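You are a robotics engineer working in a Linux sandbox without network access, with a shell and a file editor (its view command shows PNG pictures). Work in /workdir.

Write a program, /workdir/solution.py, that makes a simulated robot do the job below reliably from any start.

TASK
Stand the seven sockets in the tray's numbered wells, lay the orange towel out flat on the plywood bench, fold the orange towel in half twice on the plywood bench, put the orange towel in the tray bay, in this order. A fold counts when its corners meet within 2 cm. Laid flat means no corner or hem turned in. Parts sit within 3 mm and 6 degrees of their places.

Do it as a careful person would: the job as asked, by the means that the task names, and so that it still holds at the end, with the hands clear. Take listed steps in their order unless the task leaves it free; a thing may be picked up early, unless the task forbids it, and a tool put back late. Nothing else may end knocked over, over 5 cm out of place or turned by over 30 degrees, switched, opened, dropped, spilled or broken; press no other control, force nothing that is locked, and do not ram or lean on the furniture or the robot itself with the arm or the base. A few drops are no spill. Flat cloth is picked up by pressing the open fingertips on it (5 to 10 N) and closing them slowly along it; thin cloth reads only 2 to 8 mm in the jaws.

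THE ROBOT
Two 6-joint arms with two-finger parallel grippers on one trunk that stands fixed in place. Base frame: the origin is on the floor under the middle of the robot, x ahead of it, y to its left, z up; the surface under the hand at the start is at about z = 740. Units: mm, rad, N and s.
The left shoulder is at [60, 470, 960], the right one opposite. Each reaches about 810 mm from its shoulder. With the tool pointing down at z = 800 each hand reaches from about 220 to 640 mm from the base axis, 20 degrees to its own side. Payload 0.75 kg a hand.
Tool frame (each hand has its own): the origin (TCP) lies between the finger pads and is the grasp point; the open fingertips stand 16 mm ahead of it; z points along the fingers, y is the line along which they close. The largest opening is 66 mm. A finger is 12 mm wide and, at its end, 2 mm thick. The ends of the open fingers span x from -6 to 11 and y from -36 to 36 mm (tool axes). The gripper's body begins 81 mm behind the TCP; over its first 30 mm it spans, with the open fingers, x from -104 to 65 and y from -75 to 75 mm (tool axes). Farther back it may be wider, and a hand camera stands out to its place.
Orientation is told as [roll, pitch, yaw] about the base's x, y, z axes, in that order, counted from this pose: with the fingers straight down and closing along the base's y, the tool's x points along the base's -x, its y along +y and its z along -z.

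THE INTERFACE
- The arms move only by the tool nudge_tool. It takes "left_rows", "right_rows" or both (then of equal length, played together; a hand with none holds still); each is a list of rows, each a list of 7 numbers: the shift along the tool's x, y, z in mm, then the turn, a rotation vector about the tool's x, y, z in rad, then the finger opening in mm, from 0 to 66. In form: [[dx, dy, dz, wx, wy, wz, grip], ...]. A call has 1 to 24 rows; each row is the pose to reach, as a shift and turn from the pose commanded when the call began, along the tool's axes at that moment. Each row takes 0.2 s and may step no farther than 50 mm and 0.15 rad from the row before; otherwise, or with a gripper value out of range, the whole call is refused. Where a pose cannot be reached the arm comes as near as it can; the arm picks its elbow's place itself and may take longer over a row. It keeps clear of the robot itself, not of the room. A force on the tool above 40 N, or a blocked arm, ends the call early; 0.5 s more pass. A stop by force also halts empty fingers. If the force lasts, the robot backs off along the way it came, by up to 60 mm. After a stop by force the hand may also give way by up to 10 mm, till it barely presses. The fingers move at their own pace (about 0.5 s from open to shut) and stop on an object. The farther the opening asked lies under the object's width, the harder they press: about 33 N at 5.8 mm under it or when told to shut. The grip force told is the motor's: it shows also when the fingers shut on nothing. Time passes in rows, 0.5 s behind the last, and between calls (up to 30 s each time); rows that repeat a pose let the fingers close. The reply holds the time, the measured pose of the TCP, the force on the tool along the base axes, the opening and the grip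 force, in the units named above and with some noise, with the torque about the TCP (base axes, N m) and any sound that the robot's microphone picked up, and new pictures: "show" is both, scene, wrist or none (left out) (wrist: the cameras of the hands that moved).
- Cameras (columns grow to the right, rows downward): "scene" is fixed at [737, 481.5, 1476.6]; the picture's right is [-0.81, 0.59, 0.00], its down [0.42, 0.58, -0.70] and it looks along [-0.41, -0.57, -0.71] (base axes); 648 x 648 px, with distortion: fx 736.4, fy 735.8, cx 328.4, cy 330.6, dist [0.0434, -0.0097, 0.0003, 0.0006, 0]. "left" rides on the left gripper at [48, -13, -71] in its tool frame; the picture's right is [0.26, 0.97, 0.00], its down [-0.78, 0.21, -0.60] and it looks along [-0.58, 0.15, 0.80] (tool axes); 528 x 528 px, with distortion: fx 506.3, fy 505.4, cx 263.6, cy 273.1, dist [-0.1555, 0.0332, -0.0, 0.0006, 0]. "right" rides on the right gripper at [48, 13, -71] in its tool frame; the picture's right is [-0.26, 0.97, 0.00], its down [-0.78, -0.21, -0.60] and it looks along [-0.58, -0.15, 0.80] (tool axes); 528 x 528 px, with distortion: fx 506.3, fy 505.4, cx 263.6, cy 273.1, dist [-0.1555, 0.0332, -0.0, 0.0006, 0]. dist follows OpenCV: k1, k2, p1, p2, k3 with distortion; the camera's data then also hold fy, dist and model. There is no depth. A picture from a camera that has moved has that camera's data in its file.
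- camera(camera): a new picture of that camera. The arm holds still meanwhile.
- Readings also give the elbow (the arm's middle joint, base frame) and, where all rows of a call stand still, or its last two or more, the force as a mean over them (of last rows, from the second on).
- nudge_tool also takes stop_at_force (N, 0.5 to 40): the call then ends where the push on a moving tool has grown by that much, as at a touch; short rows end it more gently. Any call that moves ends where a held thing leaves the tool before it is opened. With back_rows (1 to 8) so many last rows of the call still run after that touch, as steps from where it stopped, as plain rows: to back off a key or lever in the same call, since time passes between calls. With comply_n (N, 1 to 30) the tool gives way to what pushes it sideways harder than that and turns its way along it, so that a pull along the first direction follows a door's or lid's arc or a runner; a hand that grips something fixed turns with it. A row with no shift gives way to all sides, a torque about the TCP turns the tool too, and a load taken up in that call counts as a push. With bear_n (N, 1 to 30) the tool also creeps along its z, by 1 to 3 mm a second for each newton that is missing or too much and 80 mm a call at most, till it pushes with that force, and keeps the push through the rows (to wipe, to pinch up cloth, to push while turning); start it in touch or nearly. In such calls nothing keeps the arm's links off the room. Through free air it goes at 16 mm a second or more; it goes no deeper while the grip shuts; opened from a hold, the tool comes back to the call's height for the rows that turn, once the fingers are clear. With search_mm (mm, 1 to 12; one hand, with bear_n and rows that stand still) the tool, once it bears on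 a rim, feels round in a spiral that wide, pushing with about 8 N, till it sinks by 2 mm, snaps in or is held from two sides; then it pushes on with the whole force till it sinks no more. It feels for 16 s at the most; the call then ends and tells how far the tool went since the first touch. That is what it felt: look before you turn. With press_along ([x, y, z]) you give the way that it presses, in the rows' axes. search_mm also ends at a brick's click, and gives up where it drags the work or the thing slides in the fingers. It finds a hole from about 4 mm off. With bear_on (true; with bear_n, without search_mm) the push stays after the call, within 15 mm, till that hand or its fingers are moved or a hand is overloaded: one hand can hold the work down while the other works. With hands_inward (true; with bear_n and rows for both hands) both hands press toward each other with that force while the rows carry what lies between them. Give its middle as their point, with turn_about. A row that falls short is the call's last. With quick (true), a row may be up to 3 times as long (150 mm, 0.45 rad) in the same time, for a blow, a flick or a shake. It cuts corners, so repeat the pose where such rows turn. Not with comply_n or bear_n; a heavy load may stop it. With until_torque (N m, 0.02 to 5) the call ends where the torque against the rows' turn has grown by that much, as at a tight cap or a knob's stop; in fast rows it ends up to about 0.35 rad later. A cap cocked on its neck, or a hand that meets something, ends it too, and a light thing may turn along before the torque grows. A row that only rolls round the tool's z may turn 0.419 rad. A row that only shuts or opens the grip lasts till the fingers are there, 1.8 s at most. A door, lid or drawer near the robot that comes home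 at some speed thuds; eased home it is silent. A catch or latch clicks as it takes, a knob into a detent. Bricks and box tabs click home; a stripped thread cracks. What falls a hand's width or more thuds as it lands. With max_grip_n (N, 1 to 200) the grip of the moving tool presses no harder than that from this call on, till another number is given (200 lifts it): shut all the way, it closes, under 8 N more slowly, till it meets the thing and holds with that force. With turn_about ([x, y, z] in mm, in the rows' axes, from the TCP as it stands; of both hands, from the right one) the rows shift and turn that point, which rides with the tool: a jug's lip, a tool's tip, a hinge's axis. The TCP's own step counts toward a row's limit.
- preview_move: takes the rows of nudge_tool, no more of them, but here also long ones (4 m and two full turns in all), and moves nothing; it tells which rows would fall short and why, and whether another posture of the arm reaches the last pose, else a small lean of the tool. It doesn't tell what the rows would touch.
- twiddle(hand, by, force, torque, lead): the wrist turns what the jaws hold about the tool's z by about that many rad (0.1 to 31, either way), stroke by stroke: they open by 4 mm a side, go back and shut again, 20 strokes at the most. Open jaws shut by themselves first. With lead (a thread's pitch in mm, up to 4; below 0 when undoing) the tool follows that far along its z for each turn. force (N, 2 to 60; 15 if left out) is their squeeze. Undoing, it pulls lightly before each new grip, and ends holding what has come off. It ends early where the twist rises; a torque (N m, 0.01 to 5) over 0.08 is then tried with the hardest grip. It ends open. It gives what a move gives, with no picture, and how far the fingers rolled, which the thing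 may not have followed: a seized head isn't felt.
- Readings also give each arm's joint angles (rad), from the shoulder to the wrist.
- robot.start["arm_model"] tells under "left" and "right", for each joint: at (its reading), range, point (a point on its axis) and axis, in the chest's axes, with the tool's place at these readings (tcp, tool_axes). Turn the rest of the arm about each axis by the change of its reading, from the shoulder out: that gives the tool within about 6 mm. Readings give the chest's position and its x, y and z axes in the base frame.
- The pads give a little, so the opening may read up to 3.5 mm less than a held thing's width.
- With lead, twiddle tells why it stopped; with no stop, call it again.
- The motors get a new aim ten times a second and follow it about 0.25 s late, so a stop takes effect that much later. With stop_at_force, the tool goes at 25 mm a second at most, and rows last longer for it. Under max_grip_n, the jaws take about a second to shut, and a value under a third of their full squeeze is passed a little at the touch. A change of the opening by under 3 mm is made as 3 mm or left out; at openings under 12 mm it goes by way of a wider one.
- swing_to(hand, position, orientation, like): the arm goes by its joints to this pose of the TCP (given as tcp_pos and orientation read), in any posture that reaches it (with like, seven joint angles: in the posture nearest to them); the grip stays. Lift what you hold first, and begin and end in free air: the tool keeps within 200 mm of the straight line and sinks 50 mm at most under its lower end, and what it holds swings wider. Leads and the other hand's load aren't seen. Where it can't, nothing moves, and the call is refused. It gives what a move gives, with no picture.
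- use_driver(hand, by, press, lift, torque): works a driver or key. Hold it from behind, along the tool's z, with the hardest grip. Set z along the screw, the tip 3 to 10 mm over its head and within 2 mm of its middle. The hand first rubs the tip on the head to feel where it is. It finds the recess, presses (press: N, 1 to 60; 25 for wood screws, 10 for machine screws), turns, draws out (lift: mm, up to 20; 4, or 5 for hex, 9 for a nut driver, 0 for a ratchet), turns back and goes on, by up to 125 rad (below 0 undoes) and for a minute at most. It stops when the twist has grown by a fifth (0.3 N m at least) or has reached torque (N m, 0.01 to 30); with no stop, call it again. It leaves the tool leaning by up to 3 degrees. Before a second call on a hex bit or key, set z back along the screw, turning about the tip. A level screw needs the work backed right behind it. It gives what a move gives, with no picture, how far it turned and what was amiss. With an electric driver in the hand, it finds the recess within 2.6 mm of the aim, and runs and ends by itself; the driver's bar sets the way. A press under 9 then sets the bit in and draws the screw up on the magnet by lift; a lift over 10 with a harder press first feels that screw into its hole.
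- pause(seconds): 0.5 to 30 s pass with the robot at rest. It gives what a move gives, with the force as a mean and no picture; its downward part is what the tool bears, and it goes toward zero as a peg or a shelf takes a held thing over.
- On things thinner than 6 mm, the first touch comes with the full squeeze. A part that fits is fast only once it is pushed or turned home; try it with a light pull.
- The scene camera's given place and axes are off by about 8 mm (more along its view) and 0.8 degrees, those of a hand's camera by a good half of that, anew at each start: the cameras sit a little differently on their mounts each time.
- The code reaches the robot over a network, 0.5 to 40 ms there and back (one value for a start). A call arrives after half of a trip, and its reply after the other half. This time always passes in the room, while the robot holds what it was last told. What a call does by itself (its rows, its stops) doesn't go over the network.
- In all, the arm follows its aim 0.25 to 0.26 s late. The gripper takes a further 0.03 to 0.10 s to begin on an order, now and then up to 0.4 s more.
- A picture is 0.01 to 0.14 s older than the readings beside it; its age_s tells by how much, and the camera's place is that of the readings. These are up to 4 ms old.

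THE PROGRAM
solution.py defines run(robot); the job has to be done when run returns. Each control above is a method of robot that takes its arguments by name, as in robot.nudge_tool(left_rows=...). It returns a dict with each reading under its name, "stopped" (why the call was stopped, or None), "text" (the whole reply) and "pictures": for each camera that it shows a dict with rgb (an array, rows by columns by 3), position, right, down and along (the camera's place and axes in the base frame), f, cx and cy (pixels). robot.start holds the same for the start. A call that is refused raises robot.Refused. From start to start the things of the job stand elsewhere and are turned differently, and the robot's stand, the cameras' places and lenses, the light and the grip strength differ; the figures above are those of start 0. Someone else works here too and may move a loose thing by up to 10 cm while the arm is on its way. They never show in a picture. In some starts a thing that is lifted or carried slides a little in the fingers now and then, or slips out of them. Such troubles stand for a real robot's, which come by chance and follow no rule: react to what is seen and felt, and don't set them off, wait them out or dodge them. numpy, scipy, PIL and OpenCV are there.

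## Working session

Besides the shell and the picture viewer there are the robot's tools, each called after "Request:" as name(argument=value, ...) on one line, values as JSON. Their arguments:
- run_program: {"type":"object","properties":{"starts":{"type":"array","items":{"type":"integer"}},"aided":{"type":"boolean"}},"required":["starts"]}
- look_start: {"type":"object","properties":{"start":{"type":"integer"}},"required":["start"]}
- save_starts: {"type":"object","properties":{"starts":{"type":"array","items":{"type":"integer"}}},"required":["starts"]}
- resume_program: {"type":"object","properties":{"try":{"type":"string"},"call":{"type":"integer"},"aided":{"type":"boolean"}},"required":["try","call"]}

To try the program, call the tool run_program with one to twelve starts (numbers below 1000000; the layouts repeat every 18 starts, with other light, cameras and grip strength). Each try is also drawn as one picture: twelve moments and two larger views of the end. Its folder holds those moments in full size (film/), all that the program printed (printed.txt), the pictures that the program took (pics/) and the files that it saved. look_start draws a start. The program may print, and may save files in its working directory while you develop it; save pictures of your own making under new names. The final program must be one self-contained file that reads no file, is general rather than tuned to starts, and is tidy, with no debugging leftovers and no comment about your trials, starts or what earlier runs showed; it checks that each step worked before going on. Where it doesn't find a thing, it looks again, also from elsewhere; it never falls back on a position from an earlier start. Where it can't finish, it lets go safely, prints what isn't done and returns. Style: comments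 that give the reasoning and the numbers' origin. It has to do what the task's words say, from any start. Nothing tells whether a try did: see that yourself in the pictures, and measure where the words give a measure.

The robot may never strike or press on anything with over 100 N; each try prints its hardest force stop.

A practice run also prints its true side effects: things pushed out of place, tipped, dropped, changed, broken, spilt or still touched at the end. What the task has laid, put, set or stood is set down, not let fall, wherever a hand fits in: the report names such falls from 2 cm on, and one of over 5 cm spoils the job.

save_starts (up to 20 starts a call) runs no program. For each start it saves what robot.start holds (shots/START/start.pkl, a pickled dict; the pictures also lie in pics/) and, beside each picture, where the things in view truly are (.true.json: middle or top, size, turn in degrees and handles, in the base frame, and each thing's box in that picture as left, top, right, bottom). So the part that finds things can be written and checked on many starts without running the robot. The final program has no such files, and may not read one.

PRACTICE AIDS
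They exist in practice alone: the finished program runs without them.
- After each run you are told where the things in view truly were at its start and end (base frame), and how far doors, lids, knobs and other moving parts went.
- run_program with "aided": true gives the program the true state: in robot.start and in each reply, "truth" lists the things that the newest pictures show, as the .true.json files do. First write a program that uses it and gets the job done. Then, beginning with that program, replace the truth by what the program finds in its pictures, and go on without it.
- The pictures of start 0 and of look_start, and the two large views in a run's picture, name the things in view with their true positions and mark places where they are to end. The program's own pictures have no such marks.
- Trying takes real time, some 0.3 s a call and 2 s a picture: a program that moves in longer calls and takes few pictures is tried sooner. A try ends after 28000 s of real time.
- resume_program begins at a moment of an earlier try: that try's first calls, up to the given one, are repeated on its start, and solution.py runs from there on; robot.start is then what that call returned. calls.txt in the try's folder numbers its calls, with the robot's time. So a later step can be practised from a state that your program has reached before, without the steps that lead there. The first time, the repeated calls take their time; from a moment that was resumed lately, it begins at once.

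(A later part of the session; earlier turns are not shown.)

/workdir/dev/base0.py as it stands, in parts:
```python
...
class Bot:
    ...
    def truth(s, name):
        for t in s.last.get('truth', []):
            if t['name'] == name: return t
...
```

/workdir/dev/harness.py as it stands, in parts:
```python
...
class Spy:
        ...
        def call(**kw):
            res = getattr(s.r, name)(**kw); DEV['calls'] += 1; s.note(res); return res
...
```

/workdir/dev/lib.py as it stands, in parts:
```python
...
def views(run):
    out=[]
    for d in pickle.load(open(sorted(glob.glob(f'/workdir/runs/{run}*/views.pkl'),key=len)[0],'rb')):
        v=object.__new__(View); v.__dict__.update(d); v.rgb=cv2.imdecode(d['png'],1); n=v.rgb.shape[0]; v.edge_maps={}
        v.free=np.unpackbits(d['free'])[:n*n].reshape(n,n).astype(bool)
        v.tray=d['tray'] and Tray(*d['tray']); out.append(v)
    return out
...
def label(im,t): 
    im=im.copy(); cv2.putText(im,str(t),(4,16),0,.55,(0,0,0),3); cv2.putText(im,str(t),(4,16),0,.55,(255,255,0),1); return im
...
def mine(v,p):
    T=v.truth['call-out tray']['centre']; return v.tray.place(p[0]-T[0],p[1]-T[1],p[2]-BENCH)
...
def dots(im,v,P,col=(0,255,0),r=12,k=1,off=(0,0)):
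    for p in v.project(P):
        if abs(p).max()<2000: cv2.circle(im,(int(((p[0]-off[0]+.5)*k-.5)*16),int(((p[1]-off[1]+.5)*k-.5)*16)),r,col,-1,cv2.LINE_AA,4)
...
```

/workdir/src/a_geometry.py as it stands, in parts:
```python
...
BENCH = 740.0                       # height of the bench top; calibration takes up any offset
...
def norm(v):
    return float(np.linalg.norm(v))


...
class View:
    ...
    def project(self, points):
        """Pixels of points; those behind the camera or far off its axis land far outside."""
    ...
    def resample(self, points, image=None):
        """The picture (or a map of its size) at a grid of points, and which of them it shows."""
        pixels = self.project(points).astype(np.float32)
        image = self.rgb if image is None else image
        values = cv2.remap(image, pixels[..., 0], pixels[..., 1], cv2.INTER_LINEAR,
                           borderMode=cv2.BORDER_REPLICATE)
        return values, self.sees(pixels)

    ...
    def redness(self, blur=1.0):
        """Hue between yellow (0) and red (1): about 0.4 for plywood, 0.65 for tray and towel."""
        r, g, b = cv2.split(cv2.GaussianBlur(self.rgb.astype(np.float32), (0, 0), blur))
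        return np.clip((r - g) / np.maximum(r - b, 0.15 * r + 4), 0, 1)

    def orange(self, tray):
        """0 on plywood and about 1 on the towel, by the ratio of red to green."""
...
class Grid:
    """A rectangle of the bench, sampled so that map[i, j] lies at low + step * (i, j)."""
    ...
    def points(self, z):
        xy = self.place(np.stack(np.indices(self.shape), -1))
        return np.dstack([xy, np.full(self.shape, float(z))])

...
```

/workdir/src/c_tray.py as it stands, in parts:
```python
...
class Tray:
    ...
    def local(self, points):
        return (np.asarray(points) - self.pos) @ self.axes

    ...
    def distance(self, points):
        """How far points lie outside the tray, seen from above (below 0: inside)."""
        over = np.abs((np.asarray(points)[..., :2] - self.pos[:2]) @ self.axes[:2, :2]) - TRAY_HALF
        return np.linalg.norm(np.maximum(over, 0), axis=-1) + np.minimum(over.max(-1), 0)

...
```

```bash
cd /workdir; for r in runs/0{24,25,26,27,28,29,30,31,32,33,34,35}_start1; do echo "== $r $(grep -h PARAMS $r/log.txt | cut -c1-150)"; grep -h "TOWEL\|pinch right.*GAP" $r/log.txt | sed 's/\.00//g; s/, /,/g; s/miss.*lean/lean/; s/force.*GAP/GAP/; s/open [0-9.]* //' | cut -c1-150 | tail -14; done | cut -c1-160
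```

```text
== runs/024_start1 
[292 477s] pinch right lean 0 GAP 6.10
[296 481s] TOWEL drawn [[178,459,3],[-9,444,166],[-27,43,170],[175,24,4]] top 924 tips [[-9,49,160],[6,439,170]] [3.8,3.4]
[300 487s] TOWEL over [[177,459,3],[175,451,15],[156,42,25],[175,24,4]] top 777 tips [[146,53,16],[166,441,19]] [3.4,3.4]
[305 495s] TOWEL fold 1 [[177,458,3],[139,434,15],[139,23,11],[179,21,4]] top 774 tips [[155,33,61],[164,458,78]] [30.4,29.6]
[316 518s] pinch right lean 0 GAP 8.70
[319 522s] TOWEL up [[162,272,181],[212,276,168],[133,44,12],[179,33,4]] top 941 tips [[75,-323,271],[118,238,179]] [65.4,8.4]
[321 524s] TOWEL over [[177,66,38],[232,27,11],[133,36,7],[181,27,4]] top 793 tips [[75,-323,271],[132,39,17]] [65.4,8.7]
[325 528s] TOWEL fold 2 [[191,21,14],[234,33,3],[128,47,10],[176,35,3]] top 776 tips [[75,-323,271],[123,45,57]] [65.4,30.0]
== runs/025_start1 [272 424s] PARAMS {'span': 411, 'dx': 8, 'low': 12, 'inset2': 18, 'open2': 50}
[282 460s] pinch right lean 0 GAP 6.50
[285 465s] TOWEL hang [[49,467,51],[0,463,306],[-12,28,308],[41,36,48]] top 1061 tips [[-1,42,295],[8,450,305]] [5.3,5.3]
[287 468s] TOWEL drawn [[86,463,9],[209,459,169],[196,29,170],[79,31,3]] top 924 tips [[208,46,159],[218,446,168]] [4.9,4.9]
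[289 471s] TOWEL hover [[86,463,9],[118,464,41],[97,31,41],[81,31,3]] top 795 tips [[106,46,28],[129,452,40]] [5.3,5.3]
[293 472s] TOWEL over [[86,463,9],[96,462,19],[74,31,20],[79,31,3]] top 774 tips [[83,46,8],[107,450,18]] [4.9,5.3]
[298 475s] TOWEL fold 1 [[86,463,8],[87,454,10],[75,30,22],[75,33,3]] top 762 tips [[85,34,62],[99,462,77]] [29.6,30.4]
[312 510s] pinch right lean 0 GAP 9.90
[315 513s] TOWEL up [[90,277,185],[87,269,191],[76,46,18],[78,45,3]] top 946 tips [[74,-323,271],[153,251,182]] [65.7,8.4]
[317 516s] TOWEL over [[93,82,38],[89,66,48],[79,38,12],[81,39,3]] top 788 tips [[74,-323,271],[153,54,17]] [65.7,8.4]
[321 524s] TOWEL fold 2 [[77,27,17],[76,20,9],[73,47,10],[75,47,3]] top 770 tips [[74,-323,271],[147,57,58]] [65.7,29.6]
== runs/026_start1 [272 424s] PARAMS {'span': 405, 'x0': -15, 'x1': 190, 'dx': 14, 'low': 13, 'inset2': 14, 'open2': 46, 'short2': 28, 'low2': 18, 'inset3': 27,
[282 456s] pinch right lean 0 GAP 3.80
[286 464s] TOWEL drawn [[69,466,8],[141,453,105],[124,27,97],[47,34,3]] top 857 tips [[134,42,84],[152,441,98]] [5.3,3.4]
[294 468s] TOWEL over [[69,466,8],[72,461,19],[52,34,31],[47,34,3]] top 776 tips [[62,50,18],[84,449,12]] [4.9,3.4]
[297 476s] TOWEL fold 1 [[69,466,8],[62,454,11],[55,32,23],[47,34,3]] top 764 tips [[63,37,72],[74,458,74]] [30.4,30.4]
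[311 508s] pinch right lean 0 GAP 9.90
[315 514s] TOWEL pinched [[78,478,3],[71,466,7],[56,39,22],[48,41,3]] top 772 tips [[79,-321,269],[142,444,7]] [66.1,9.9]
[319 520s] TOWEL over [[69,104,40],[55,73,47],[58,40,22],[48,42,3]] top 792 tips [[78,-321,268],[125,68,20]] [66.1,9.9]
[322 528s] TOWEL fold 2 [[52,42,23],[48,41,17],[57,37,11],[48,42,3]] top 777 tips [[78,-322,268],[121,68,69]] [66.1,30.4]
[332 550s] TOWEL pinched [[46,49,35],[47,48,20],[53,45,15],[48,44,11]] top 784 tips [[65,61,3],[81,477,271]] [9.1,66.1]
[334 556s] TOWEL hang [[284,-109,307],[289,-108,292],[296,-111,288],[293,-111,282]] top 1064 tips [[313,-94,282],[81,477,272]] [9.1,66.1]
[336 558s] TOWEL touch [[268,-138,188],[269,-139,173],[274,-143,167],[269,-144,163]] top 930 tips [[287,-128,155],[81,477,272]] [9.1,66.1]
[340 562s] TOWEL over [[203,-241,62],[203,-241,46],[209,-245,41],[204,-246,36]] top 808 tips [[221,-230,28],[81,477,272]] [9.1,66.1]
[344 565s] TOWEL stowed [[209,-252,53],[209,-250,43],[207,-242,36],[199,-216,21]] top 797 tips [[215,-234,85],[81,477,272]] [29.6,66.1]
== runs/027_start1 [272 424s] PARAMS {'span': 405, 'x0': -15, 'x1': 190, 'dx': 12, 'low': 13, 'inset2': 14, 'open2': 46, 'short2': 28, 'low2': 18, 'far3': 130, 
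[288 476s] TOWEL drawn [[56,449,8],[135,448,97],[127,27,104],[66,16,3]] top 853 tips [[135,43,91],[146,436,97]] [5.3,3.8]
[296 480s] TOWEL over [[55,449,8],[59,442,14],[65,19,26],[66,16,3]] top 771 tips [[73,36,13],[71,430,13]] [5.3,3.8]
[299 490s] TOWEL fold 1 [[55,449,8],[52,442,12],[63,19,20],[66,16,3]] top 761 tips [[76,24,74],[62,438,74]] [30.4,29.6]
[304 495s] TOWEL pressed [[56,449,1],[51,442,5],[64,19,4],[66,17,1]] top 761 tips [[75,31,6],[73,435,7]] [14.1,13.7]
[306 497s] TOWEL patted [[53,450,6],[49,443,9],[62,17,10],[65,14,3]] top 761 tips [[71,25,54],[69,440,60]] [14.4,13.7]
[319 525s] pinch right lean 0 GAP 3.40
[323 530s] TOWEL pinched [[60,466,9],[65,457,33],[61,34,10],[64,31,3]] top 773 tips [[77,-321,274],[123,437,8]] [65.7,3.4]
[327 537s] TOWEL over [[49,215,3],[75,65,50],[60,32,9],[63,30,3]] top 790 tips [[76,-321,273],[133,63,19]] [65.7,3.0]
[330 540s] TOWEL fold 2 [[49,215,3],[76,28,21],[60,32,11],[63,30,3]] top 782 tips [[76,-321,273],[132,61,68]] [65.7,30.0]
[342 564s] TOWEL pinched [[49,209,3],[80,30,38],[64,25,16],[73,22,3]] top 778 tips [[129,53,10],[82,478,272]] [8.7,66.1]
[344 569s] TOWEL hang [[214,-100,99],[223,-118,283],[214,-138,263],[273,-160,221]] top 1028 tips [[274,-97,263],[82,478,272]] [8.0,66.1]
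[346 571s] TOWEL touch [[205,-86,13],[224,-157,151],[212,-168,127],[273,-180,72]] top 897 tips [[274,-136,133],[82,478,272]] [8.0,66.1]
[349 574s] TOWEL over [[207,-85,11],[224,-232,50],[207,-225,34],[279,-185,10]] top 794 tips [[275,-216,25],[82,478,272]] [8.0,66.1]
[353 577s] TOWEL stowed [[207,-85,11],[214,-232,18],[200,-219,11],[276,-177,11]] top 794 tips [[266,-222,73],[82,478,272]] [43.7,66.1]
== runs/028_start1 [272 424s] PARAMS {'span': 405, 'x0': -15, 'x1': 190, 'dx': 12, 'low': 13, 'inset2': 14, 'open2': 46, 'short2': 28, 'low2': 18, 'far3': 130, 
[287 463s] TOWEL drawn [[72,463,8],[139,451,95],[119,31,100],[58,30,3]] top 854 tips [[131,48,91],[150,438,97]] [3.4,4.2]
[295 468s] TOWEL over [[73,463,8],[74,453,12],[57,33,25],[57,30,3]] top 775 tips [[69,51,17],[86,442,13]] [3.4,4.2]
[298 476s] TOWEL fold 1 [[73,464,8],[74,449,9],[62,27,21],[58,30,3]] top 765 tips [[70,33,64],[77,452,74]] [30.4,29.6]
[304 482s] TOWEL pressed [[62,453,4],[55,428,9],[70,18,4],[64,25,2]] top 761 tips [[67,41,7],[89,450,7]] [29.6,29.6]
[306 483s] TOWEL patted [[59,454,7],[52,438,11],[70,15,10],[62,23,3]] top 761 tips [[66,40,52],[88,458,59]] [30.0,30.0]
[321 516s] pinch right lean 0 GAP 6.10
[325 521s] TOWEL pinched [[68,473,3],[57,462,19],[70,30,10],[62,37,3]] top 772 tips [[77,-320,273],[130,441,7]] [65.7,6.1]
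[329 528s] TOWEL over [[84,108,28],[67,32,36],[70,30,11],[63,37,3]] top 795 tips [[75,-321,272],[135,66,23]] [65.7,6.5]
[332 531s] TOWEL fold 2 [[67,29,21],[62,24,14],[70,30,9],[63,37,3]] top 776 tips [[75,-321,272],[129,68,69]] [65.7,30.0]
[342 553s] TOWEL pinched [[74,19,40],[74,11,13],[79,17,7],[66,25,3]] top 787 tips [[137,49,12],[83,480,272]] [8.4,66.1]
[344 557s] TOWEL hang [[186,-91,268],[213,-154,227],[223,-160,232],[335,-146,63]] top 1019 tips [[262,-107,246],[83,480,273]] [7.2,66.1]
[346 559s] TOWEL touch [[177,-129,121],[195,-186,73],[215,-191,60],[291,-206,11]] top 865 tips [[268,-140,117],[83,480,273]] [7.2,66.1]
[349 562s] TOWEL over [[209,-239,55],[220,-250,11],[217,-231,11],[294,-216,10]] top 805 tips [[277,-220,31],[83,480,272]] [7.2,66.1]
[353 570s] TOWEL stowed [[204,-241,17],[201,-241,11],[207,-221,11],[294,-207,11]] top 800 tips [[272,-225,80],[83,480,273]] [44.5,66.1]
== runs/029_start1 [272 424s] PARAMS {'span': 412, 'x0': -15, 'x1': 190, 'dx': 9, 'low': 13, 'inset2': 14, 'open2': 46, 'short2': 28, 'low2': 18, 'far3': 130, '
[282 453s] pinch right lean 0 GAP 2.30
[286 460s] TOWEL drawn [[37,451,9],[141,448,100],[131,27,95],[51,17,3]] top 850 tips [[139,35,82],[145,444,94]] [4.2,2.3]
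[294 465s] TOWEL over [[37,451,9],[44,442,20],[48,20,26],[51,17,3]] top 770 tips [[56,28,14],[49,439,13]] [4.2,2.3]
[297 469s] TOWEL fold 1 [[37,451,8],[41,443,11],[44,24,8],[51,17,3]] top 761 tips [[55,23,75],[40,444,75]] [29.6,30.0]
[311 499s] pinch right lean 0 GAP 5.70
[315 505s] TOWEL pinched [[56,459,31],[61,449,37],[44,36,8],[50,29,3]] top 780 tips [[79,-320,269],[113,436,7]] [65.7,5.7]
[319 512s] TOWEL over [[71,68,59],[70,57,54],[45,34,8],[51,27,3]] top 799 tips [[77,-321,269],[121,59,22]] [65.7,5.7]
[322 519s] TOWEL fold 2 [[54,26,16],[63,13,15],[44,37,8],[50,30,3]] top 779 tips [[77,-322,269],[117,60,69]] [65.7,30.4]
== runs/030_start1 [272 424s] PARAMS {'inset': 19, 'span': 410, 'x0': -15, 'x1': 190, 'dx': 10, 'low': 13, 'pat': 1, 'out': 8, 'force': 10, 'follow': 1.0, 'part
[286 463s] TOWEL drawn [[33,440,8],[141,445,107],[133,23,100],[61,8,3]] top 847 tips [[140,33,80],[143,444,91]] [4.2,4.6]
[294 467s] TOWEL over [[33,440,8],[44,432,31],[57,9,34],[61,8,3]] top 777 tips [[65,19,15],[47,430,14]] [4.2,4.6]
[297 470s] TOWEL fold 1 [[33,440,5],[28,428,13],[62,9,24],[61,8,3]] top 764 tips [[63,14,75],[38,435,76]] [30.4,30.4]
[302 476s] TOWEL pressed [[34,441,1],[29,428,4],[62,8,4],[61,8,1]] top 763 tips [[69,21,6],[51,428,6]] [14.1,14.4]
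[304 478s] TOWEL patted [[32,441,5],[28,429,12],[61,6,13],[59,5,3]] top 763 tips [[65,14,47],[44,431,58]] [14.4,13.7]
[320 510s] pinch right lean 0.17 GAP 6.10
[324 515s] TOWEL pinched [[53,416,39],[42,401,41],[60,12,13],[58,11,3]] top 781 tips [[77,-323,272],[93,416,7]] [66.1,4.9]
[328 522s] TOWEL over [[77,44,52],[64,32,40],[61,9,14],[59,9,3]] top 792 tips [[76,-323,271],[116,48,18]] [66.1,4.6]
[331 530s] TOWEL fold 2 [[58,33,21],[58,23,16],[58,15,12],[56,15,3]] top 783 tips [[76,-324,271],[112,51,67]] [66.1,29.6]
[342 558s] TOWEL pinched [[72,30,36],[78,22,33],[87,18,33],[75,11,3]] top 781 tips [[133,49,9],[82,474,271]] [8.7,65.7]
[344 564s] TOWEL hang [[234,-45,255],[213,-99,267],[218,-106,264],[185,-220,60]] top 1007 tips [[277,-94,245],[82,474,272]] [7.6,65.7]
[346 566s] TOWEL touch [[207,-119,136],[212,-146,140],[220,-158,135],[264,-241,11]] top 880 tips [[271,-134,112],[82,474,272]] [7.2,65.7]
[349 568s] TOWEL over [[212,-219,57],[216,-224,56],[220,-231,49],[268,-243,11]] top 797 tips [[274,-214,28],[82,474,272]] [7.6,65.7]
[353 571s] TOWEL stowed [[201,-223,20],[211,-239,18],[212,-245,12],[271,-235,11]] top 795 tips [[270,-224,81],[82,474,272]] [39.5,65.7]
== runs/031_start1 [272 424s] PARAMS {'inset': 19, 'span': 410, 'x0': -15, 'x1': 190, 'dx': 10, 'low': 13, 'pat': 1, 'out': 8, 'force': 10, 'follow': 1.0, 'part
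[286 465s] TOWEL drawn [[26,435,8],[142,446,108],[135,23,100],[61,5,3]] top 848 tips [[143,33,82],[144,444,92]] [4.2,3.0]
[294 470s] TOWEL over [[26,435,8],[36,429,30],[59,5,33],[61,5,3]] top 776 tips [[66,15,15],[39,427,13]] [4.2,3.0]
[297 477s] TOWEL fold 1 [[26,436,5],[22,425,14],[61,6,22],[61,5,3]] top 763 tips [[64,10,76],[32,430,76]] [30.4,30.4]
[302 483s] TOWEL pressed [[27,436,1],[23,425,4],[61,6,4],[61,5,1]] top 763 tips [[71,18,7],[44,425,6]] [14.4,14.1]
[304 484s] TOWEL patted [[26,436,5],[22,425,12],[61,3,12],[60,2,3]] top 763 tips [[67,12,47],[37,427,58]] [14.4,14.4]
[320 516s] pinch right lean 0.20 GAP 6.10
[324 522s] TOWEL pinched [[36,435,24],[27,428,24],[60,6,12],[60,5,3]] top 767 tips [[78,-325,269],[89,420,6]] [65.7,5.7]
[328 529s] TOWEL over [[68,25,42],[57,20,34],[61,5,13],[60,4,3]] top 785 tips [[77,-326,268],[115,38,19]] [65.7,4.2]
[331 536s] TOWEL fold 2 [[57,24,21],[52,18,16],[59,12,12],[58,11,3]] top 779 tips [[77,-326,268],[113,36,72]] [65.7,30.4]
[342 555s] TOWEL pinched [[65,18,24],[58,14,18],[64,9,14],[62,8,3]] top 777 tips [[125,39,9],[82,471,269]] [4.2,66.1]
[344 560s] TOWEL hang [[213,-89,263],[223,-148,256],[65,8,12],[60,15,3]] top 1008 tips [[278,-104,251],[82,471,269]] [4.2,66.1]
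[346 562s] TOWEL touch [[217,-163,122],[240,-199,107],[65,7,12],[60,15,3]] top 868 tips [[272,-145,112],[81,471,270]] [4.2,66.1]
[349 565s] TOWEL over [[216,-240,33],[291,-237,17],[68,14,12],[63,22,3]] top 809 tips [[275,-226,28],[81,471,270]] [4.2,66.1]
[353 568s] TOWEL stowed [[212,-232,11],[290,-226,11],[68,14,12],[63,21,3]] top 808 tips [[268,-231,79],[81,471,270]] [40.3,66.1]
== runs/032_start1 [272 424s] PARAMS {'inset': 19, 'span': 410, 'x0': -10, 'x1': 195, 'dx': 10, 'low': 13, 'pat': 1, 'out': 8, 'force': 10, 'follow': 1.0, 'part
[282 453s] pinch right lean 0 GAP 4.20
[286 461s] TOWEL drawn [[28,437,8],[143,446,106],[137,24,86],[57,5,3]] top 846 tips [[146,34,82],[147,443,91]] [3.4,4.2]
[294 466s] TOWEL over [[28,437,8],[35,432,28],[54,8,19],[57,5,3]] top 769 tips [[62,18,15],[40,428,13]] [3.4,3.8]
[297 478s] TOWEL fold 1 [[28,438,5],[23,428,14],[59,5,10],[57,5,3]] top 761 tips [[60,13,76],[33,431,77]] [29.6,30.0]
[302 484s] TOWEL pressed [[29,438,1],[23,428,4],[58,6,4],[56,5,1]] top 761 tips [[66,20,6],[45,426,6]] [13.7,14.1]
[304 485s] TOWEL patted [[28,438,4],[22,428,12],[57,4,9],[55,3,3]] top 761 tips [[62,13,48],[37,429,57]] [13.7,14.1]
[320 522s] pinch right lean 0.19 GAP 7.20
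[322 524s] TOWEL up [[46,311,165],[38,294,161],[57,10,9],[55,9,3]] top 912 tips [[76,-322,270],[91,334,154]] [65.7,4.6]
[329 535s] TOWEL over [[65,13,41],[59,1,23],[59,1,9],[57,0,3]] top 797 tips [[75,-320,271],[114,27,21]] [65.7,4.6]
[332 538s] TOWEL fold 2 [[53,13,20],[53,3,15],[56,6,9],[54,5,3]] top 783 tips [[75,-320,271],[110,31,66]] [65.7,30.0]
== runs/033_start1 [272 424s] PARAMS {'inset': 19, 'span': 410, 'x0': -10, 'x1': 195, 'dx': 10, 'low': 13, 'pat': 1, 'out': 8, 'force': 10, 'follow': 1.0, 'part
[282 455s] pinch right lean 0 GAP 3.80
[286 462s] TOWEL drawn [[31,437,8],[146,444,105],[145,22,89],[94,41,3]] top 845 tips [[150,29,79],[148,443,91]] [4.2,3.4]
[294 467s] TOWEL over [[21,439,8],[40,446,26],[64,24,31],[94,41,3]] top 782 tips [[68,31,22],[43,445,11]] [4.2,3.4]
[297 476s] TOWEL fold 1 [[21,440,7],[26,442,11],[62,21,28],[94,41,3]] top 769 tips [[69,25,74],[38,449,78]] [29.6,30.0]
[302 481s] TOWEL pressed [[22,440,2],[27,442,9],[60,23,3],[94,42,1]] top 761 tips [[75,46,8],[49,430,7]] [13.3,14.1]
[304 482s] TOWEL patted [[20,439,6],[25,443,10],[58,19,17],[93,39,3]] top 761 tips [[75,38,44],[42,431,57]] [13.7,14.1]
[320 514s] pinch right lean 0.19 GAP 7.20
[322 516s] TOWEL up [[31,354,149],[38,358,162],[58,26,18],[92,41,3]] top 911 tips [[82,-327,271],[87,334,153]] [65.7,7.2]
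[329 527s] TOWEL over [[72,42,48],[68,35,48],[61,22,16],[93,39,1]] top 799 tips [[81,-325,272],[117,40,19]] [65.7,7.2]
[332 530s] TOWEL fold 2 [[59,31,37],[64,3,15],[58,25,14],[91,43,2]] top 788 tips [[81,-325,272],[113,41,69]] [65.7,30.0]
== runs/034_start1 [272 424s] PARAMS {'inset': 19, 'side': 46, 'span': 410, 'x1': 195, 'stages': [[[30, 150], [-25, 300]], [[-25, 200]], [[60, 190]], [[195, 165
[291 458s] TOWEL stage [[58,458,8],[188,458,177],[184,36,165],[68,25,3]] top 923 tips [[194,46,163],[193,452,163]] [3.4,2.3]
[293 459s] TOWEL stage [[58,458,8],[142,460,110],[138,35,87],[69,25,3]] top 854 tips [[147,45,83],[148,454,95]] [3.4,2.3]
[294 459s] TOWEL drawn [[58,458,8],[142,460,109],[138,35,87],[69,25,3]] top 854 tips [[147,45,83],[148,454,95]] [3.4,2.3]
[302 464s] TOWEL over [[58,458,8],[64,453,29],[70,30,24],[69,25,3]] top 775 tips [[79,40,20],[71,447,14]] [3.4,2.3]
[305 472s] TOWEL fold 1 [[58,459,6],[53,449,16],[71,28,10],[69,25,3]] top 762 tips [[77,33,77],[65,450,75]] [29.6,29.6]
[310 478s] TOWEL pressed [[58,459,1],[53,450,4],[70,28,4],[69,25,1]] top 762 tips [[80,38,7],[73,445,7]] [13.7,13.7]
[312 479s] TOWEL patted [[56,460,5],[52,450,13],[69,27,9],[67,23,3]] top 762 tips [[77,34,46],[67,446,59]] [13.7,13.7]
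[326 509s] pinch right lean 0.19 GAP 4.90
[328 511s] TOWEL up [[69,375,150],[58,363,160],[68,32,9],[66,28,3]] top 907 tips [[76,-324,270],[117,351,152]] [66.1,4.2]
[332 515s] TOWEL dragged [[69,386,152],[58,373,163],[68,32,9],[66,28,3]] top 910 tips [[133,4,235],[118,363,156]] [66.1,4.2]
[335 516s] TOWEL dragged [[68,398,150],[58,387,162],[68,32,9],[66,28,3]] top 911 tips [[133,4,235],[118,378,156]] [66.1,4.2]
[338 517s] TOWEL dragged [[69,414,151],[59,404,163],[68,44,9],[67,40,3]] top 911 tips [[133,4,235],[118,393,157]] [66.1,4.2]
[344 525s] TOWEL over [[106,72,56],[74,41,34],[68,40,9],[67,37,3]] top 796 tips [[75,-323,272],[127,59,20]] [66.1,4.6]
[347 528s] TOWEL fold 2 [[75,48,30],[69,35,17],[68,43,9],[67,40,3]] top 778 tips [[75,-323,272],[123,60,68]] [66.1,29.6]
== runs/035_start1 [272 424s] PARAMS {'inset': 19, 'side': 46, 'span': 410, 'x1': 165, 'stages': [[[30, 150], [-25, 300], [-25, 205], [60, 190], [165, 165], [16
[282 447s] pinch right lean 0 GAP 2.30
[286 455s] TOWEL stage [[-11,435,5],[118,454,111],[114,33,93],[50,5,3]] top 851 tips [[121,41,82],[118,452,93]] [3.4,2.3]
[287 455s] TOWEL drawn [[-11,435,5],[118,454,111],[114,33,93],[50,5,3]] top 851 tips [[121,41,82],[118,452,93]] [3.4,2.3]
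[295 460s] TOWEL over [[-16,434,3],[-1,431,30],[44,12,29],[50,5,3]] top 779 tips [[50,20,18],[1,430,10]] [3.4,2.3]
[298 468s] TOWEL fold 1 [[-16,434,2],[-16,425,13],[45,8,20],[50,5,3]] top 764 tips [[50,11,74],[-5,436,76]] [29.6,30.0]
[303 474s] TOWEL pressed [[-13,434,-8],[-16,425,2],[46,7,4],[50,5,1]] top 761 tips [[54,17,6],[7,430,6]] [13.7,14.1]
[305 475s] TOWEL patted [[-16,434,2],[-17,426,11],[45,6,12],[48,3,3]] top 761 tips [[55,10,46],[0,431,59]] [13.7,14.1]
[321 511s] pinch right lean 0.19 GAP 7.20
[323 513s] TOWEL up [[9,301,167],[7,277,164],[44,11,12],[48,8,3]] top 913 tips [[78,-326,271],[60,308,157]] [65.7,4.6]
[327 519s] TOWEL over [[59,14,37],[54,1,27],[44,5,10],[48,3,3]] top 795 tips [[78,-326,271],[102,32,19]] [65.7,4.6]
[330 522s] TOWEL fold 2 [[47,10,20],[50,-3,16],[44,7,8],[48,5,3]] top 784 tips [[78,-326,271],[101,30,72]] [65.7,30.4]
[341 541s] TOWEL pinched [[59,20,39],[65,8,28],[50,10,16],[61,8,3]] top 785 tips [[95,38,9],[84,473,267]] [10.6,66.1]
[345 550s] TOWEL over [[235,-224,59],[243,-246,51],[228,-240,35],[236,-245,31]] top 799 tips [[277,-224,32],[84,473,268]] [8.4,66.1]
[349 553s] TOWEL stowed [[224,-236,26],[234,-256,23],[225,-242,16],[233,-247,11]] top 792 tips [[273,-230,83],[84,473,268]] [40.3,66.1]
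```

```bash
cd /workdir/dev; cat lib.py; python3 - <<'E'
from lib import *
for r in ('035_start1','037_start1','038_start1','036_start6'):
    print(r,[(v.call,v.cam[0],v.tag) for v in views(r) if v.cam!='scene' and v.call>(310 if r!='036_start6' else 365) and v.call<420])
E
```

```text
import glob, sys, pickle, json, time
import numpy as np
np.set_printoptions(precision=2, suppress=True, linewidth=200)
def dbg(*a): 
    if VERB[0]: print(*a)
VERB=[True]
def dbg_move(*a): pass
def dbg_pic(*a,**k): pass
def dbg_img(*a,**k): pass
dbg_scan=dbg_snap=dbg_img
for f in sorted(glob.glob('/workdir/src/[a-y]_*.py')): exec(compile(open(f).read(), f, 'exec'))
from vis import tile, start, truth, loadpic
def views(run):
    out=[]
    for d in pickle.load(open(sorted(glob.glob(f'/workdir/runs/{run}*/views.pkl'),key=len)[0],'rb')):
        v=object.__new__(View); v.__dict__.update(d); v.rgb=cv2.imdecode(d['png'],1); n=v.rgb.shape[0]; v.edge_maps={}
        v.free=np.unpackbits(d['free'])[:n*n].reshape(n,n).astype(bool)
        v.tray=d['tray'] and Tray(*d['tray']); out.append(v)
    return out
def show(m): return np.ascontiguousarray(m[::-1,::-1])
def label(im,t): 
    im=im.copy(); cv2.putText(im,str(t),(4,16),0,.55,(0,0,0),3); cv2.putText(im,str(t),(4,16),0,.55,(255,255,0),1); return im
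WORDS = dict(zip(SIZES, 'eleven thirteen fifteen seventeen nineteen twenty-two twenty-four'.split()))

def mine(v,p):
    T=v.truth['call-out tray']['centre']; return v.tray.place(p[0]-T[0],p[1]-T[1],p[2]-BENCH)
def sock(v,z): return v.truth[WORDS[z]+' millimetre socket']
def dots(im,v,P,col=(0,255,0),r=12,k=1,off=(0,0)):
    for p in v.project(P):
        if abs(p).max()<2000: cv2.circle(im,(int(((p[0]-off[0]+.5)*k-.5)*16),int(((p[1]-off[1]+.5)*k-.5)*16)),r,col,-1,cv2.LINE_AA,4)
def crop_socket(v,s,text='',n=300):
    P=s.outline(v.pos)[0]+s.top; px=v.project(P); c=(px.max(0)+px.min(0))/2; w=int(max(np.ptp(px,axis=0).max()*1.25,40)); o=(c-w/2).astype(int)
    im=cv2.getRectSubPix(v.rgb,(w,w),(o[0]+(w-1)/2,o[1]+(w-1)/2)); im=cv2.resize((255*(im/255.)**.7).astype(np.uint8),(n,n),interpolation=cv2.INTER_CUBIC)
    dots(im,v,P,k=n/w,off=o,r=16); return label(im,text)
def thaw(o):
    if isinstance(o, dict) and '__cls__' in o:
        x = object.__new__(globals()[o['__cls__']]); x.__dict__.update({k: v for k, v in o.items() if k != '__cls__'}); return x
    return o
def cell(path='/workdir/runs/011_start7/ck_sockets.pkl', cls=None):
    n,st,tr=pickle.load(open(path,'rb'))
    c=object.__new__(cls or TowelWork); c.__dict__.update({k:thaw(v) for k,v in st.items()}); c.arms=(c.left,c.right); return c
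035_start1 [(311, 'r', 'scan'), (314, 'l', 'scan'), (332, 'r', 'scan'), (340, 'l', 'stow'), (346, 'l', 'stow'), (350, 'l', 'stow'), (352, 'l', 'scan')]
037_start1 [(317, 'l', 'fold_across'), (318, 'r', 'fold_across'), (320, 'l', 'fold_across'), (321, 'r', 'fold_across'), (328, 'l', 'align'), (330, 'l', 'align'), (339, 'l', 'align'), (348, 'l', 'align'), (350, 'r', 'align'), (352, 'r', 'align'), (361, 'r', 'align'), (370, 'r', 'align'), (374, 'r', 'scan'), (376, 'r', 'scan'), (378, 'r', 'scan'), (394, 'r', 'align'), (396, 'r', 'align'), (399, 'r', 'scan'), (401, 'r', 'scan'), (412, 'l', 'scan'), (415, 'r', 'scan'), (417, 'r', 'scan')]
038_start1 [(311, 'r', 'scan'), (314, 'l', 'scan'), (361, 'r', 'scan')]
036_start6 [(374, 'r', 'scan'), (377, 'l', 'scan'), (393, 'r', 'scan'), (406, 'r', 'scan'), (408, 'r', 'scan')]
```

```bash
cd /workdir/dev; cat > zc.py <<'E'
from lib import *
# zc.py ncols width RUN:call[:corner idx]... zoom round the true corners
n=int(sys.argv[1]); W=float(sys.argv[2]); w=1584//n; ims=[]; cache={}
for a in sys.argv[3:]:
    r,k,*rest=a.split(':')
    if r not in cache: cache[r]={v.call:v for v in views(r)}
    v=cache[r][int(k)]; t=v.truth['orange towel']; C=np.array([mine(v,p) for p in t['own_corners']])
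    m=C[[int(i) for i in (rest[0] if rest else '0123')]].mean(0)
    c=v.project(m); px=int(W*v.focal[0]/norm(m-v.pos))
    im=cv2.getRectSubPix(v.rgb,(px,px),tuple(map(float,c))); o=c-(px-1)/2
    im=cv2.resize(im,(w,w),interpolation=cv2.INTER_CUBIC)
    for p,col in zip(C,((0,255,0),(0,255,255),(255,255,255),(0,0,255))): dots(im,v,p[None],col,40,w/px,o)
    ims.append(label(im,f'{r[:3]} {k} {v.cam} {v.tag} d={norm(m-v.pos):.0f}'))
while len(ims)%n: ims.append(ims[0]*0)
cv2.imwrite('/tmp/o.png',np.vstack([np.hstack(ims[i:i+n]) for i in range(0,len(ims),n)])[...,::-1])
E
python3 zc.py 4 150 035_start1:332 035_start1:352 037_start1:394 037_start1:396 037_start1:401 037_start1:412 038_start1:361 036_start6:393
```

```text
(no output)
```

View /tmp/o.png

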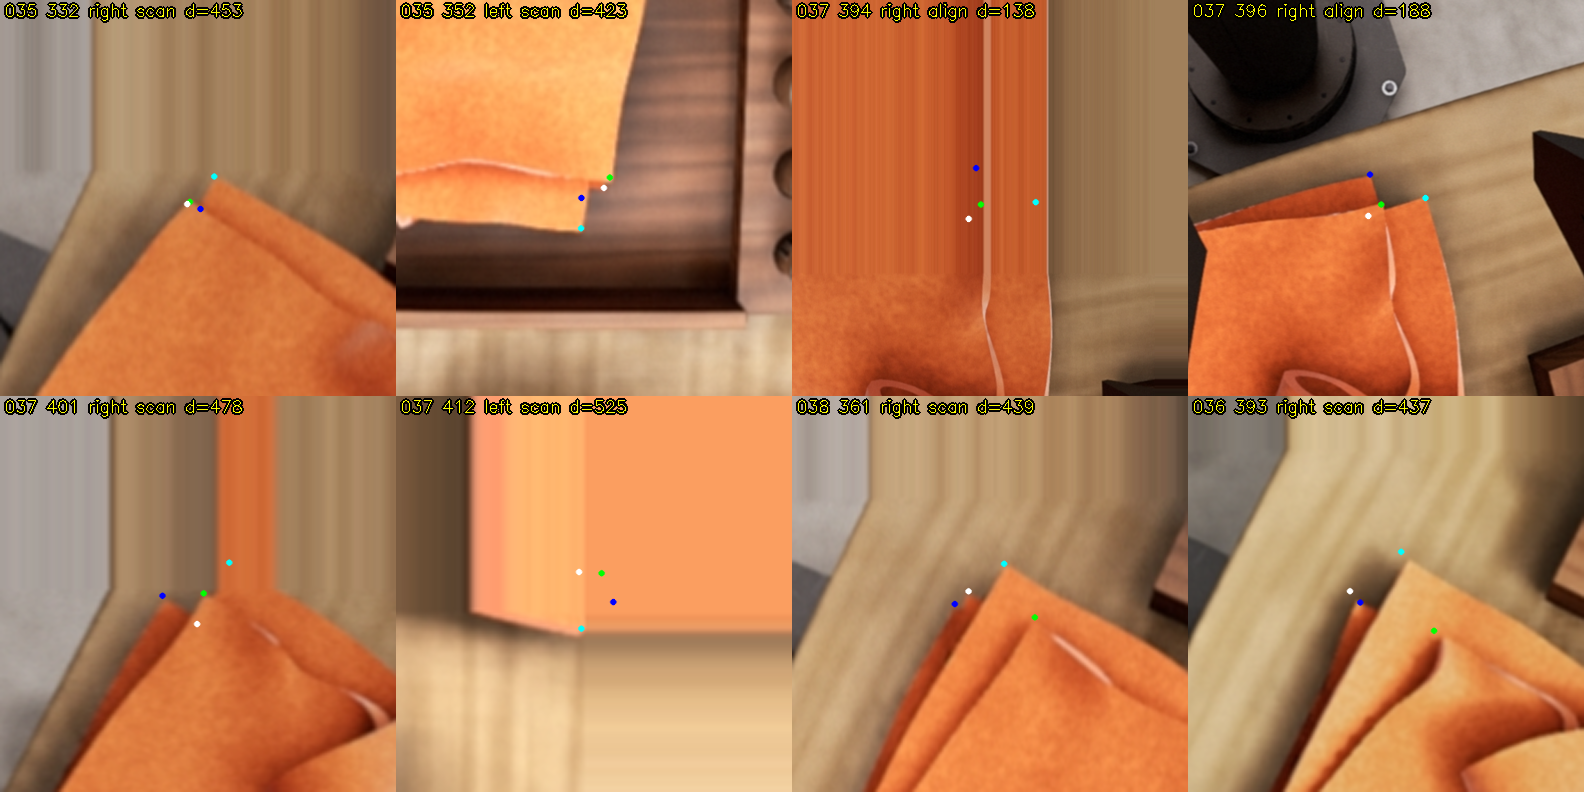

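```bash
cd /workdir/dev; cat > m1.py <<'E'
from lib import *
ims=[]
for r,k in (('036_start6',393),('036_start6',377),('035_start1',352),('036_start3',318)):
    vs=views(r); v=min((v for v in vs if v.cam!='scene'),key=lambda v:abs(v.call-k))
    o=v.orange(v.tray); h=v.redness()
    ims.append([label(v.rgb,f'{r} {v.call}'),cv2.applyColorMap(np.uint8(np.clip(o,0,1)*255),cv2.COLORMAP_JET)[...,::-1],cv2.applyColorMap(np.uint8(np.clip((h-.3)/.5,0,1)*255),cv2.COLORMAP_JET)[...,::-1]])
cv2.imwrite('/tmp/o.png',cv2.resize(np.hstack([np.vstack(i) for i in ims]),None,fx=.72,fy=.72,interpolation=cv2.INTER_AREA)[...,::-1])
E
python3 m1.py
```

```text
(no output)
```

View /tmp/o.png

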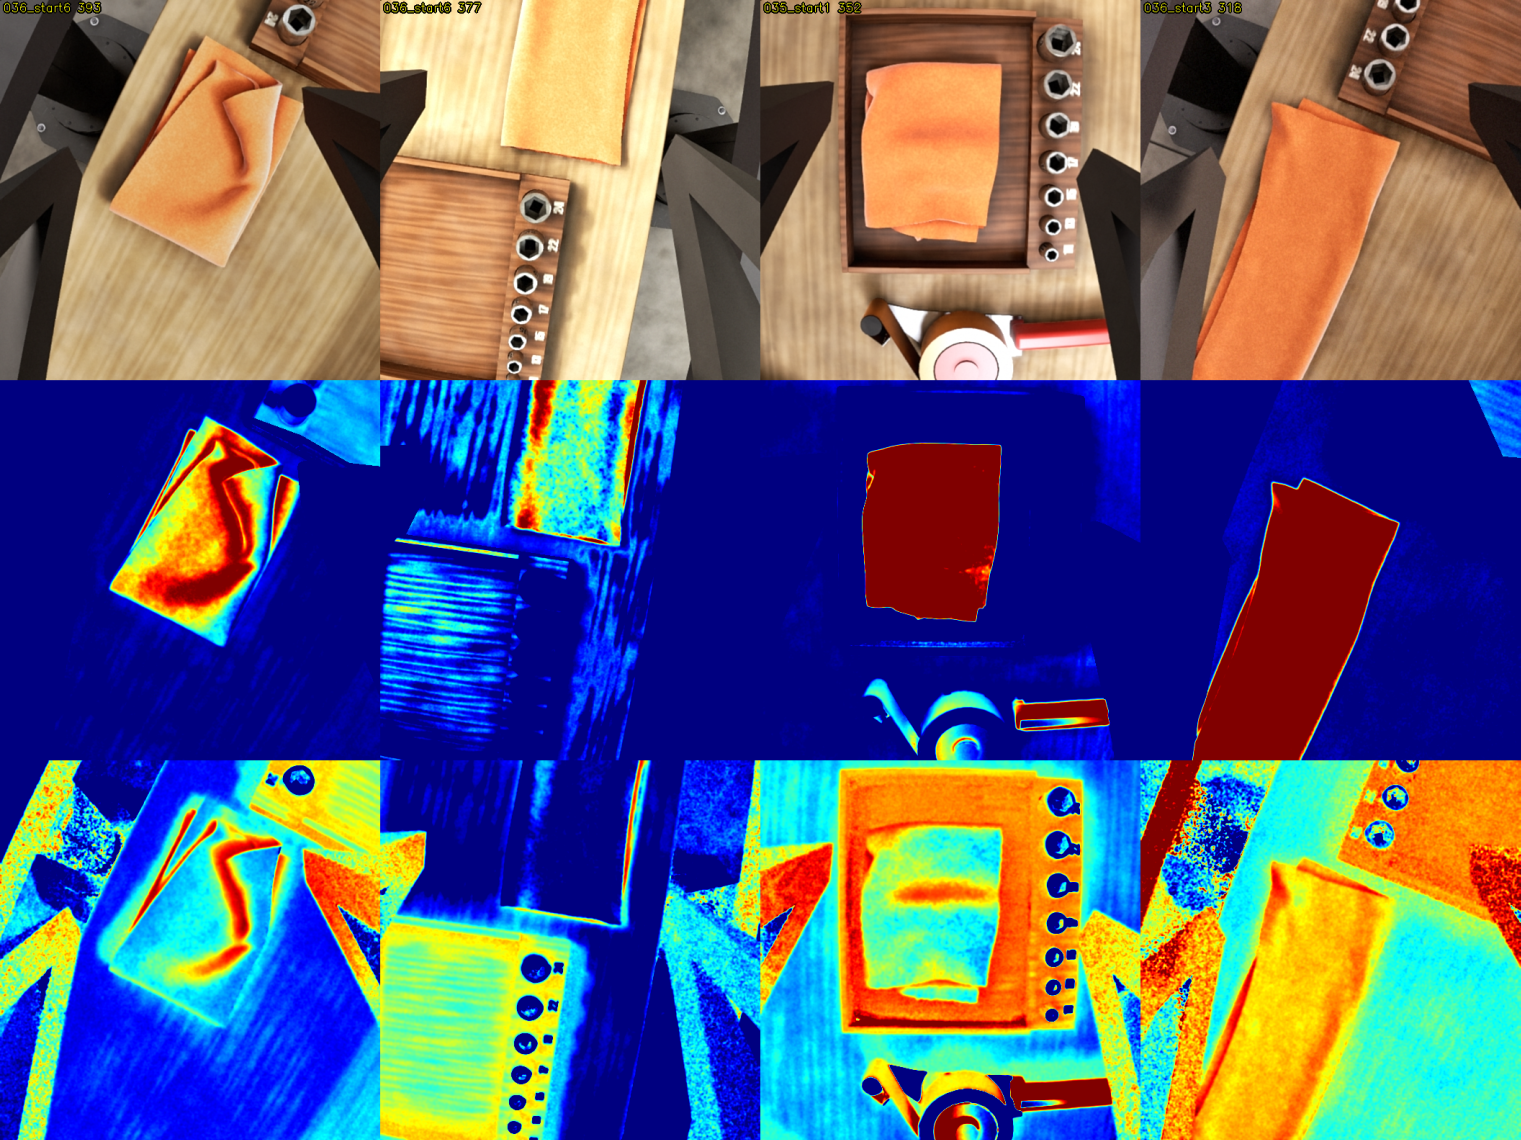

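```bash
cd /workdir/dev; cat > m2.py <<'E'
from lib import *
import os
S=[]
for r in sorted(glob.glob('/workdir/runs/0*/views.pkl')):
    run=r.split('/')[3]
    if run[:3] not in ('022','036'): continue
    done={}
    for v in views(run):
        if v.cam=='scene' or v.tag!='scan' or 'orange towel' not in v.truth: continue
        t=v.truth['orange towel']
        if t['lies_open']<0.93: continue
        C=np.array([mine(v,p) for p in t['own_corners']]); m=C.mean(0)
        g=Grid(m-330,m+330,3); P=g.points(BENCH+4)
        d=np.array([[cv2.pointPolygonTest(C[:,:2].astype(np.float32),(float(p[0]),float(p[1])),True) for p in row] for row in P])
        rgb,seen=v.resample(P,cv2.GaussianBlur(v.rgb.astype(np.float32),(0,0),.8)); o,_=v.resample(P,v.orange(v.tray))
        T=seen&(d>15); B=seen&(d<-20)&(d>-60)&(v.tray.distance(P)>45)&(v.tray.local(P)[...,0]>-235)
        if T.sum()<500 or B.sum()<200: continue
        S.append((run,v.cam,v.call,rgb[T],rgb[B]))
        if done.get(v.cam,0)>=2: continue
        done[v.cam]=done.get(v.cam,0)+1
        print(run,v.cam[0],v.call,'towel',np.median(rgb[T],0).round(),'wood',np.median(rgb[B],0).round(),'o towel p1 %.2f med %.2f wood p99 %.2f'%(np.percentile(o[T],1),np.median(o[T]),np.percentile(o[B],99)))
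pickle.dump(S,open('/tmp/col.pkl','wb'))
E
python3 m2.py
```

```text
022_start0 r 345 towel [242. 136.  72.] wood [188. 151. 111.] o towel p1 0.39 med 1.24 wood p99 0.99
022_start0 r 347 towel [240. 135.  72.] wood [183. 147. 107.] o towel p1 1.14 med 1.21 wood p99 0.79
022_start1 r 266 towel [233. 129.  66.] wood [178. 142. 101.] o towel p1 0.93 med 1.11 wood p99 0.05
022_start1 r 268 towel [225. 126.  65.] wood [156. 120.  87.] o towel p1 0.94 med 1.02 wood p99 0.05
022_start2 r 287 towel [250. 167.  91.] wood [193. 159. 118.] o towel p1 0.81 med 1.15 wood p99 0.56
022_start2 r 289 towel [239. 159.  86.] wood [181. 150. 116.] o towel p1 0.39 med 0.95 wood p99 0.06
036_start11 r 293 towel [219. 108.  53.] wood [107.  81.  59.] o towel p1 1.02 med 1.16 wood p99 0.12
036_start11 r 295 towel [215. 109.  54.] wood [137. 102.  76.] o towel p1 0.86 med 1.05 wood p99 0.08
036_start13 r 297 towel [254. 148.  74.] wood [196. 159. 108.] o towel p1 1.18 med 1.47 wood p99 0.13
036_start13 r 299 towel [254. 141.  71.] wood [203. 167. 113.] o towel p1 1.33 med 1.57 wood p99 0.08
036_start14 r 433 towel [254. 137.  70.] wood [171. 133. 107.] o towel p1 1.38 med 1.61 wood p99 0.09
036_start14 r 435 towel [254. 138.  71.] wood [187. 149. 105.] o towel p1 1.40 med 1.62 wood p99 0.14
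036_start3 r 271 towel [239. 126.  64.] wood [164. 121.  98.] o towel p1 1.03 med 1.23 wood p99 0.06
036_start3 r 273 towel [223. 116.  59.] wood [141. 104.  82.] o towel p1 1.01 med 1.06 wood p99 0.06
036_start4 r 277 towel [232. 119.  58.] wood [146. 111.  75.] o towel p1 1.10 med 1.25 wood p99 0.07
036_start4 r 279 towel [228. 119.  59.] wood [121.  93.  71.] o towel p1 0.12 med 1.19 wood p99 0.07
036_start5 r 276 towel [250. 134.  68.] wood [180. 142.  99.] o towel p1 1.21 med 1.50 wood p99 0.10
036_start5 r 278 towel [254. 145.  75.] wood [206. 163. 115.] o towel p1 1.35 med 1.52 wood p99 0.23
036_start6 r 274 towel [253. 173.  94.] wood [216. 183. 131.] o towel p1 0.66 med 1.11 wood p99 0.88
036_start6 r 276 towel [254. 186. 102.] wood [198. 166. 138.] o towel p1 0.47 med 0.99 wood p99 0.86
036_start7 r 336 towel [231. 134.  66.] wood [163. 126.  84.] o towel p1 0.76 med 1.01 wood p99 0.03
036_start7 r 338 towel [212. 120.  59.] wood [145. 112.  76.] o towel p1 0.60 med 0.85 wood p99 0.03
```

```bash
cd /workdir/dev; cat > m3.py <<'E'
from lib import *
# all hand pictures of the towel: colours of surely-towel and surely-wood pixels
ims=[]
for r in sorted(glob.glob('/workdir/runs/0*/views.pkl')):
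    run=r.split('/')[3]
    if run[:3] not in ('022','036'): continue
    for cam in ('left','right'):
        vs=[v for v in views(run) if v.cam==cam and v.tag in('scan','survey')]
        if not vs: continue
        v=max(vs,key=lambda v:v.rgb[v.free].mean()*((v.orange(v.tray)>.5).mean()>.02))
        o=v.orange(v.tray); T=(ndimage.binary_erosion(o>.45,iterations=4))&v.free
        print(run,cam[0],v.call,v.tag,'towel',np.median(v.rgb[T],0),'all',np.median(v.rgb[v.free],0), round(float(np.median(o[T])),2))
        if np.median(v.rgb[T],0)[1]>160: ims.append(np.vstack([label(v.rgb,f'{run} {cam} {v.call}'),cv2.applyColorMap(np.uint8(np.clip(o,0,1)*255),cv2.COLORMAP_JET)[...,::-1]]))
cv2.imwrite('/tmp/o.png',cv2.resize(np.hstack(ims[:6]),None,fx=.5,fy=.5,interpolation=cv2.INTER_AREA)[...,::-1])
E
python3 m3.py; ls /workdir/shots/6/pics; cat /workdir/shots/6/pics/*left.json | head -30
```

```text
022_start0 l 127 survey towel [246.  87.  72.] all [181. 137.  93.] 1.96
022_start0 r 297 scan towel [252. 141.  77.] all [203. 148. 103.] 1.44
022_start1 l 32 survey towel [255. 110.  96.] all [188. 133. 101.] 1.72
022_start1 r 222 scan towel [234. 126.  65.] all [180. 133.  92.] 1.18
022_start11 l 38 survey towel [245.  88.  65.] all [129.  94.  66.] 1.84
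022_start11 r 45 survey towel [210.  99.  51.] all [154.  98.  69.] 1.1
022_start2 l 34 survey towel [240. 101.  84.] all [189. 153. 108.] 1.67
022_start2 r 233 scan towel [250. 167.  91.] all [211. 169. 110.] 1.15
036_start11 l 38 survey towel [246.  89.  65.] all [130.  94.  67.] 1.86
036_start11 r 303 scan towel [226. 112.  56.] all [206.  99.  59.] 1.21
036_start13 l 116 survey towel [204.  62.  52.] all [142. 113.  77.] 1.7
036_start13 r 321 scan towel [255. 164.  83.] all [230. 159.  92.] 1.23
036_start14 l 284 survey towel [221.  73.  65.] all [155. 118.  81.] 1.72
036_start14 r 485 scan towel [255. 150.  78.] all [201. 150. 105.] 1.4
036_start3 l 38 survey towel [248.  92.  68.] all [153. 105.  72.] 1.77
036_start3 r 457 scan towel [250. 135.  70.] all [189. 132.  78.] 1.41
036_start4 l 34 survey towel [250.  78.  65.] all [170. 117.  81.] 2.15
036_start4 r 277 scan towel [231. 118.  58.] all [218. 115.  60.] 1.24
036_start5 l 38 survey towel [236.  86.  68.] all [157. 116.  78.] 1.31
036_start5 r 280 scan towel [255. 148.  77.] all [206. 147.  83.] 1.43
036_start6 l 377 scan towel [255. 205. 112.] all [230. 176. 123.] 0.68
036_start6 r 202 scan towel [253. 139.  77.] all [241. 196. 134.] 1.22
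036_start7 l 96 survey towel [254. 104.  78.] all [196. 132.  87.] 1.63
036_start7 r 340 scan towel [242. 142.  72.] all [236. 142.  73.] 1.19
000_left.json
000_left.png
000_left.true.json
000_right.json
000_right.png
000_right.true.json
000_scene.json
000_scene.png
000_scene.true.json
{"position": [379.3, 244.9, 1087.3], "right": [-0.253, 0.9674, 0.0132], "down": [0.7847, 0.1972, 0.5877], "along": [0.566, 0.159, -0.8089], "f": 506.3, "cx": 263.6, "cy": 273.1, "fy": 505.4, "dist": [-0.1555, 0.0332, -0.0, 0.0006, 0], "model": "radial", "age_s": 0.039}
```

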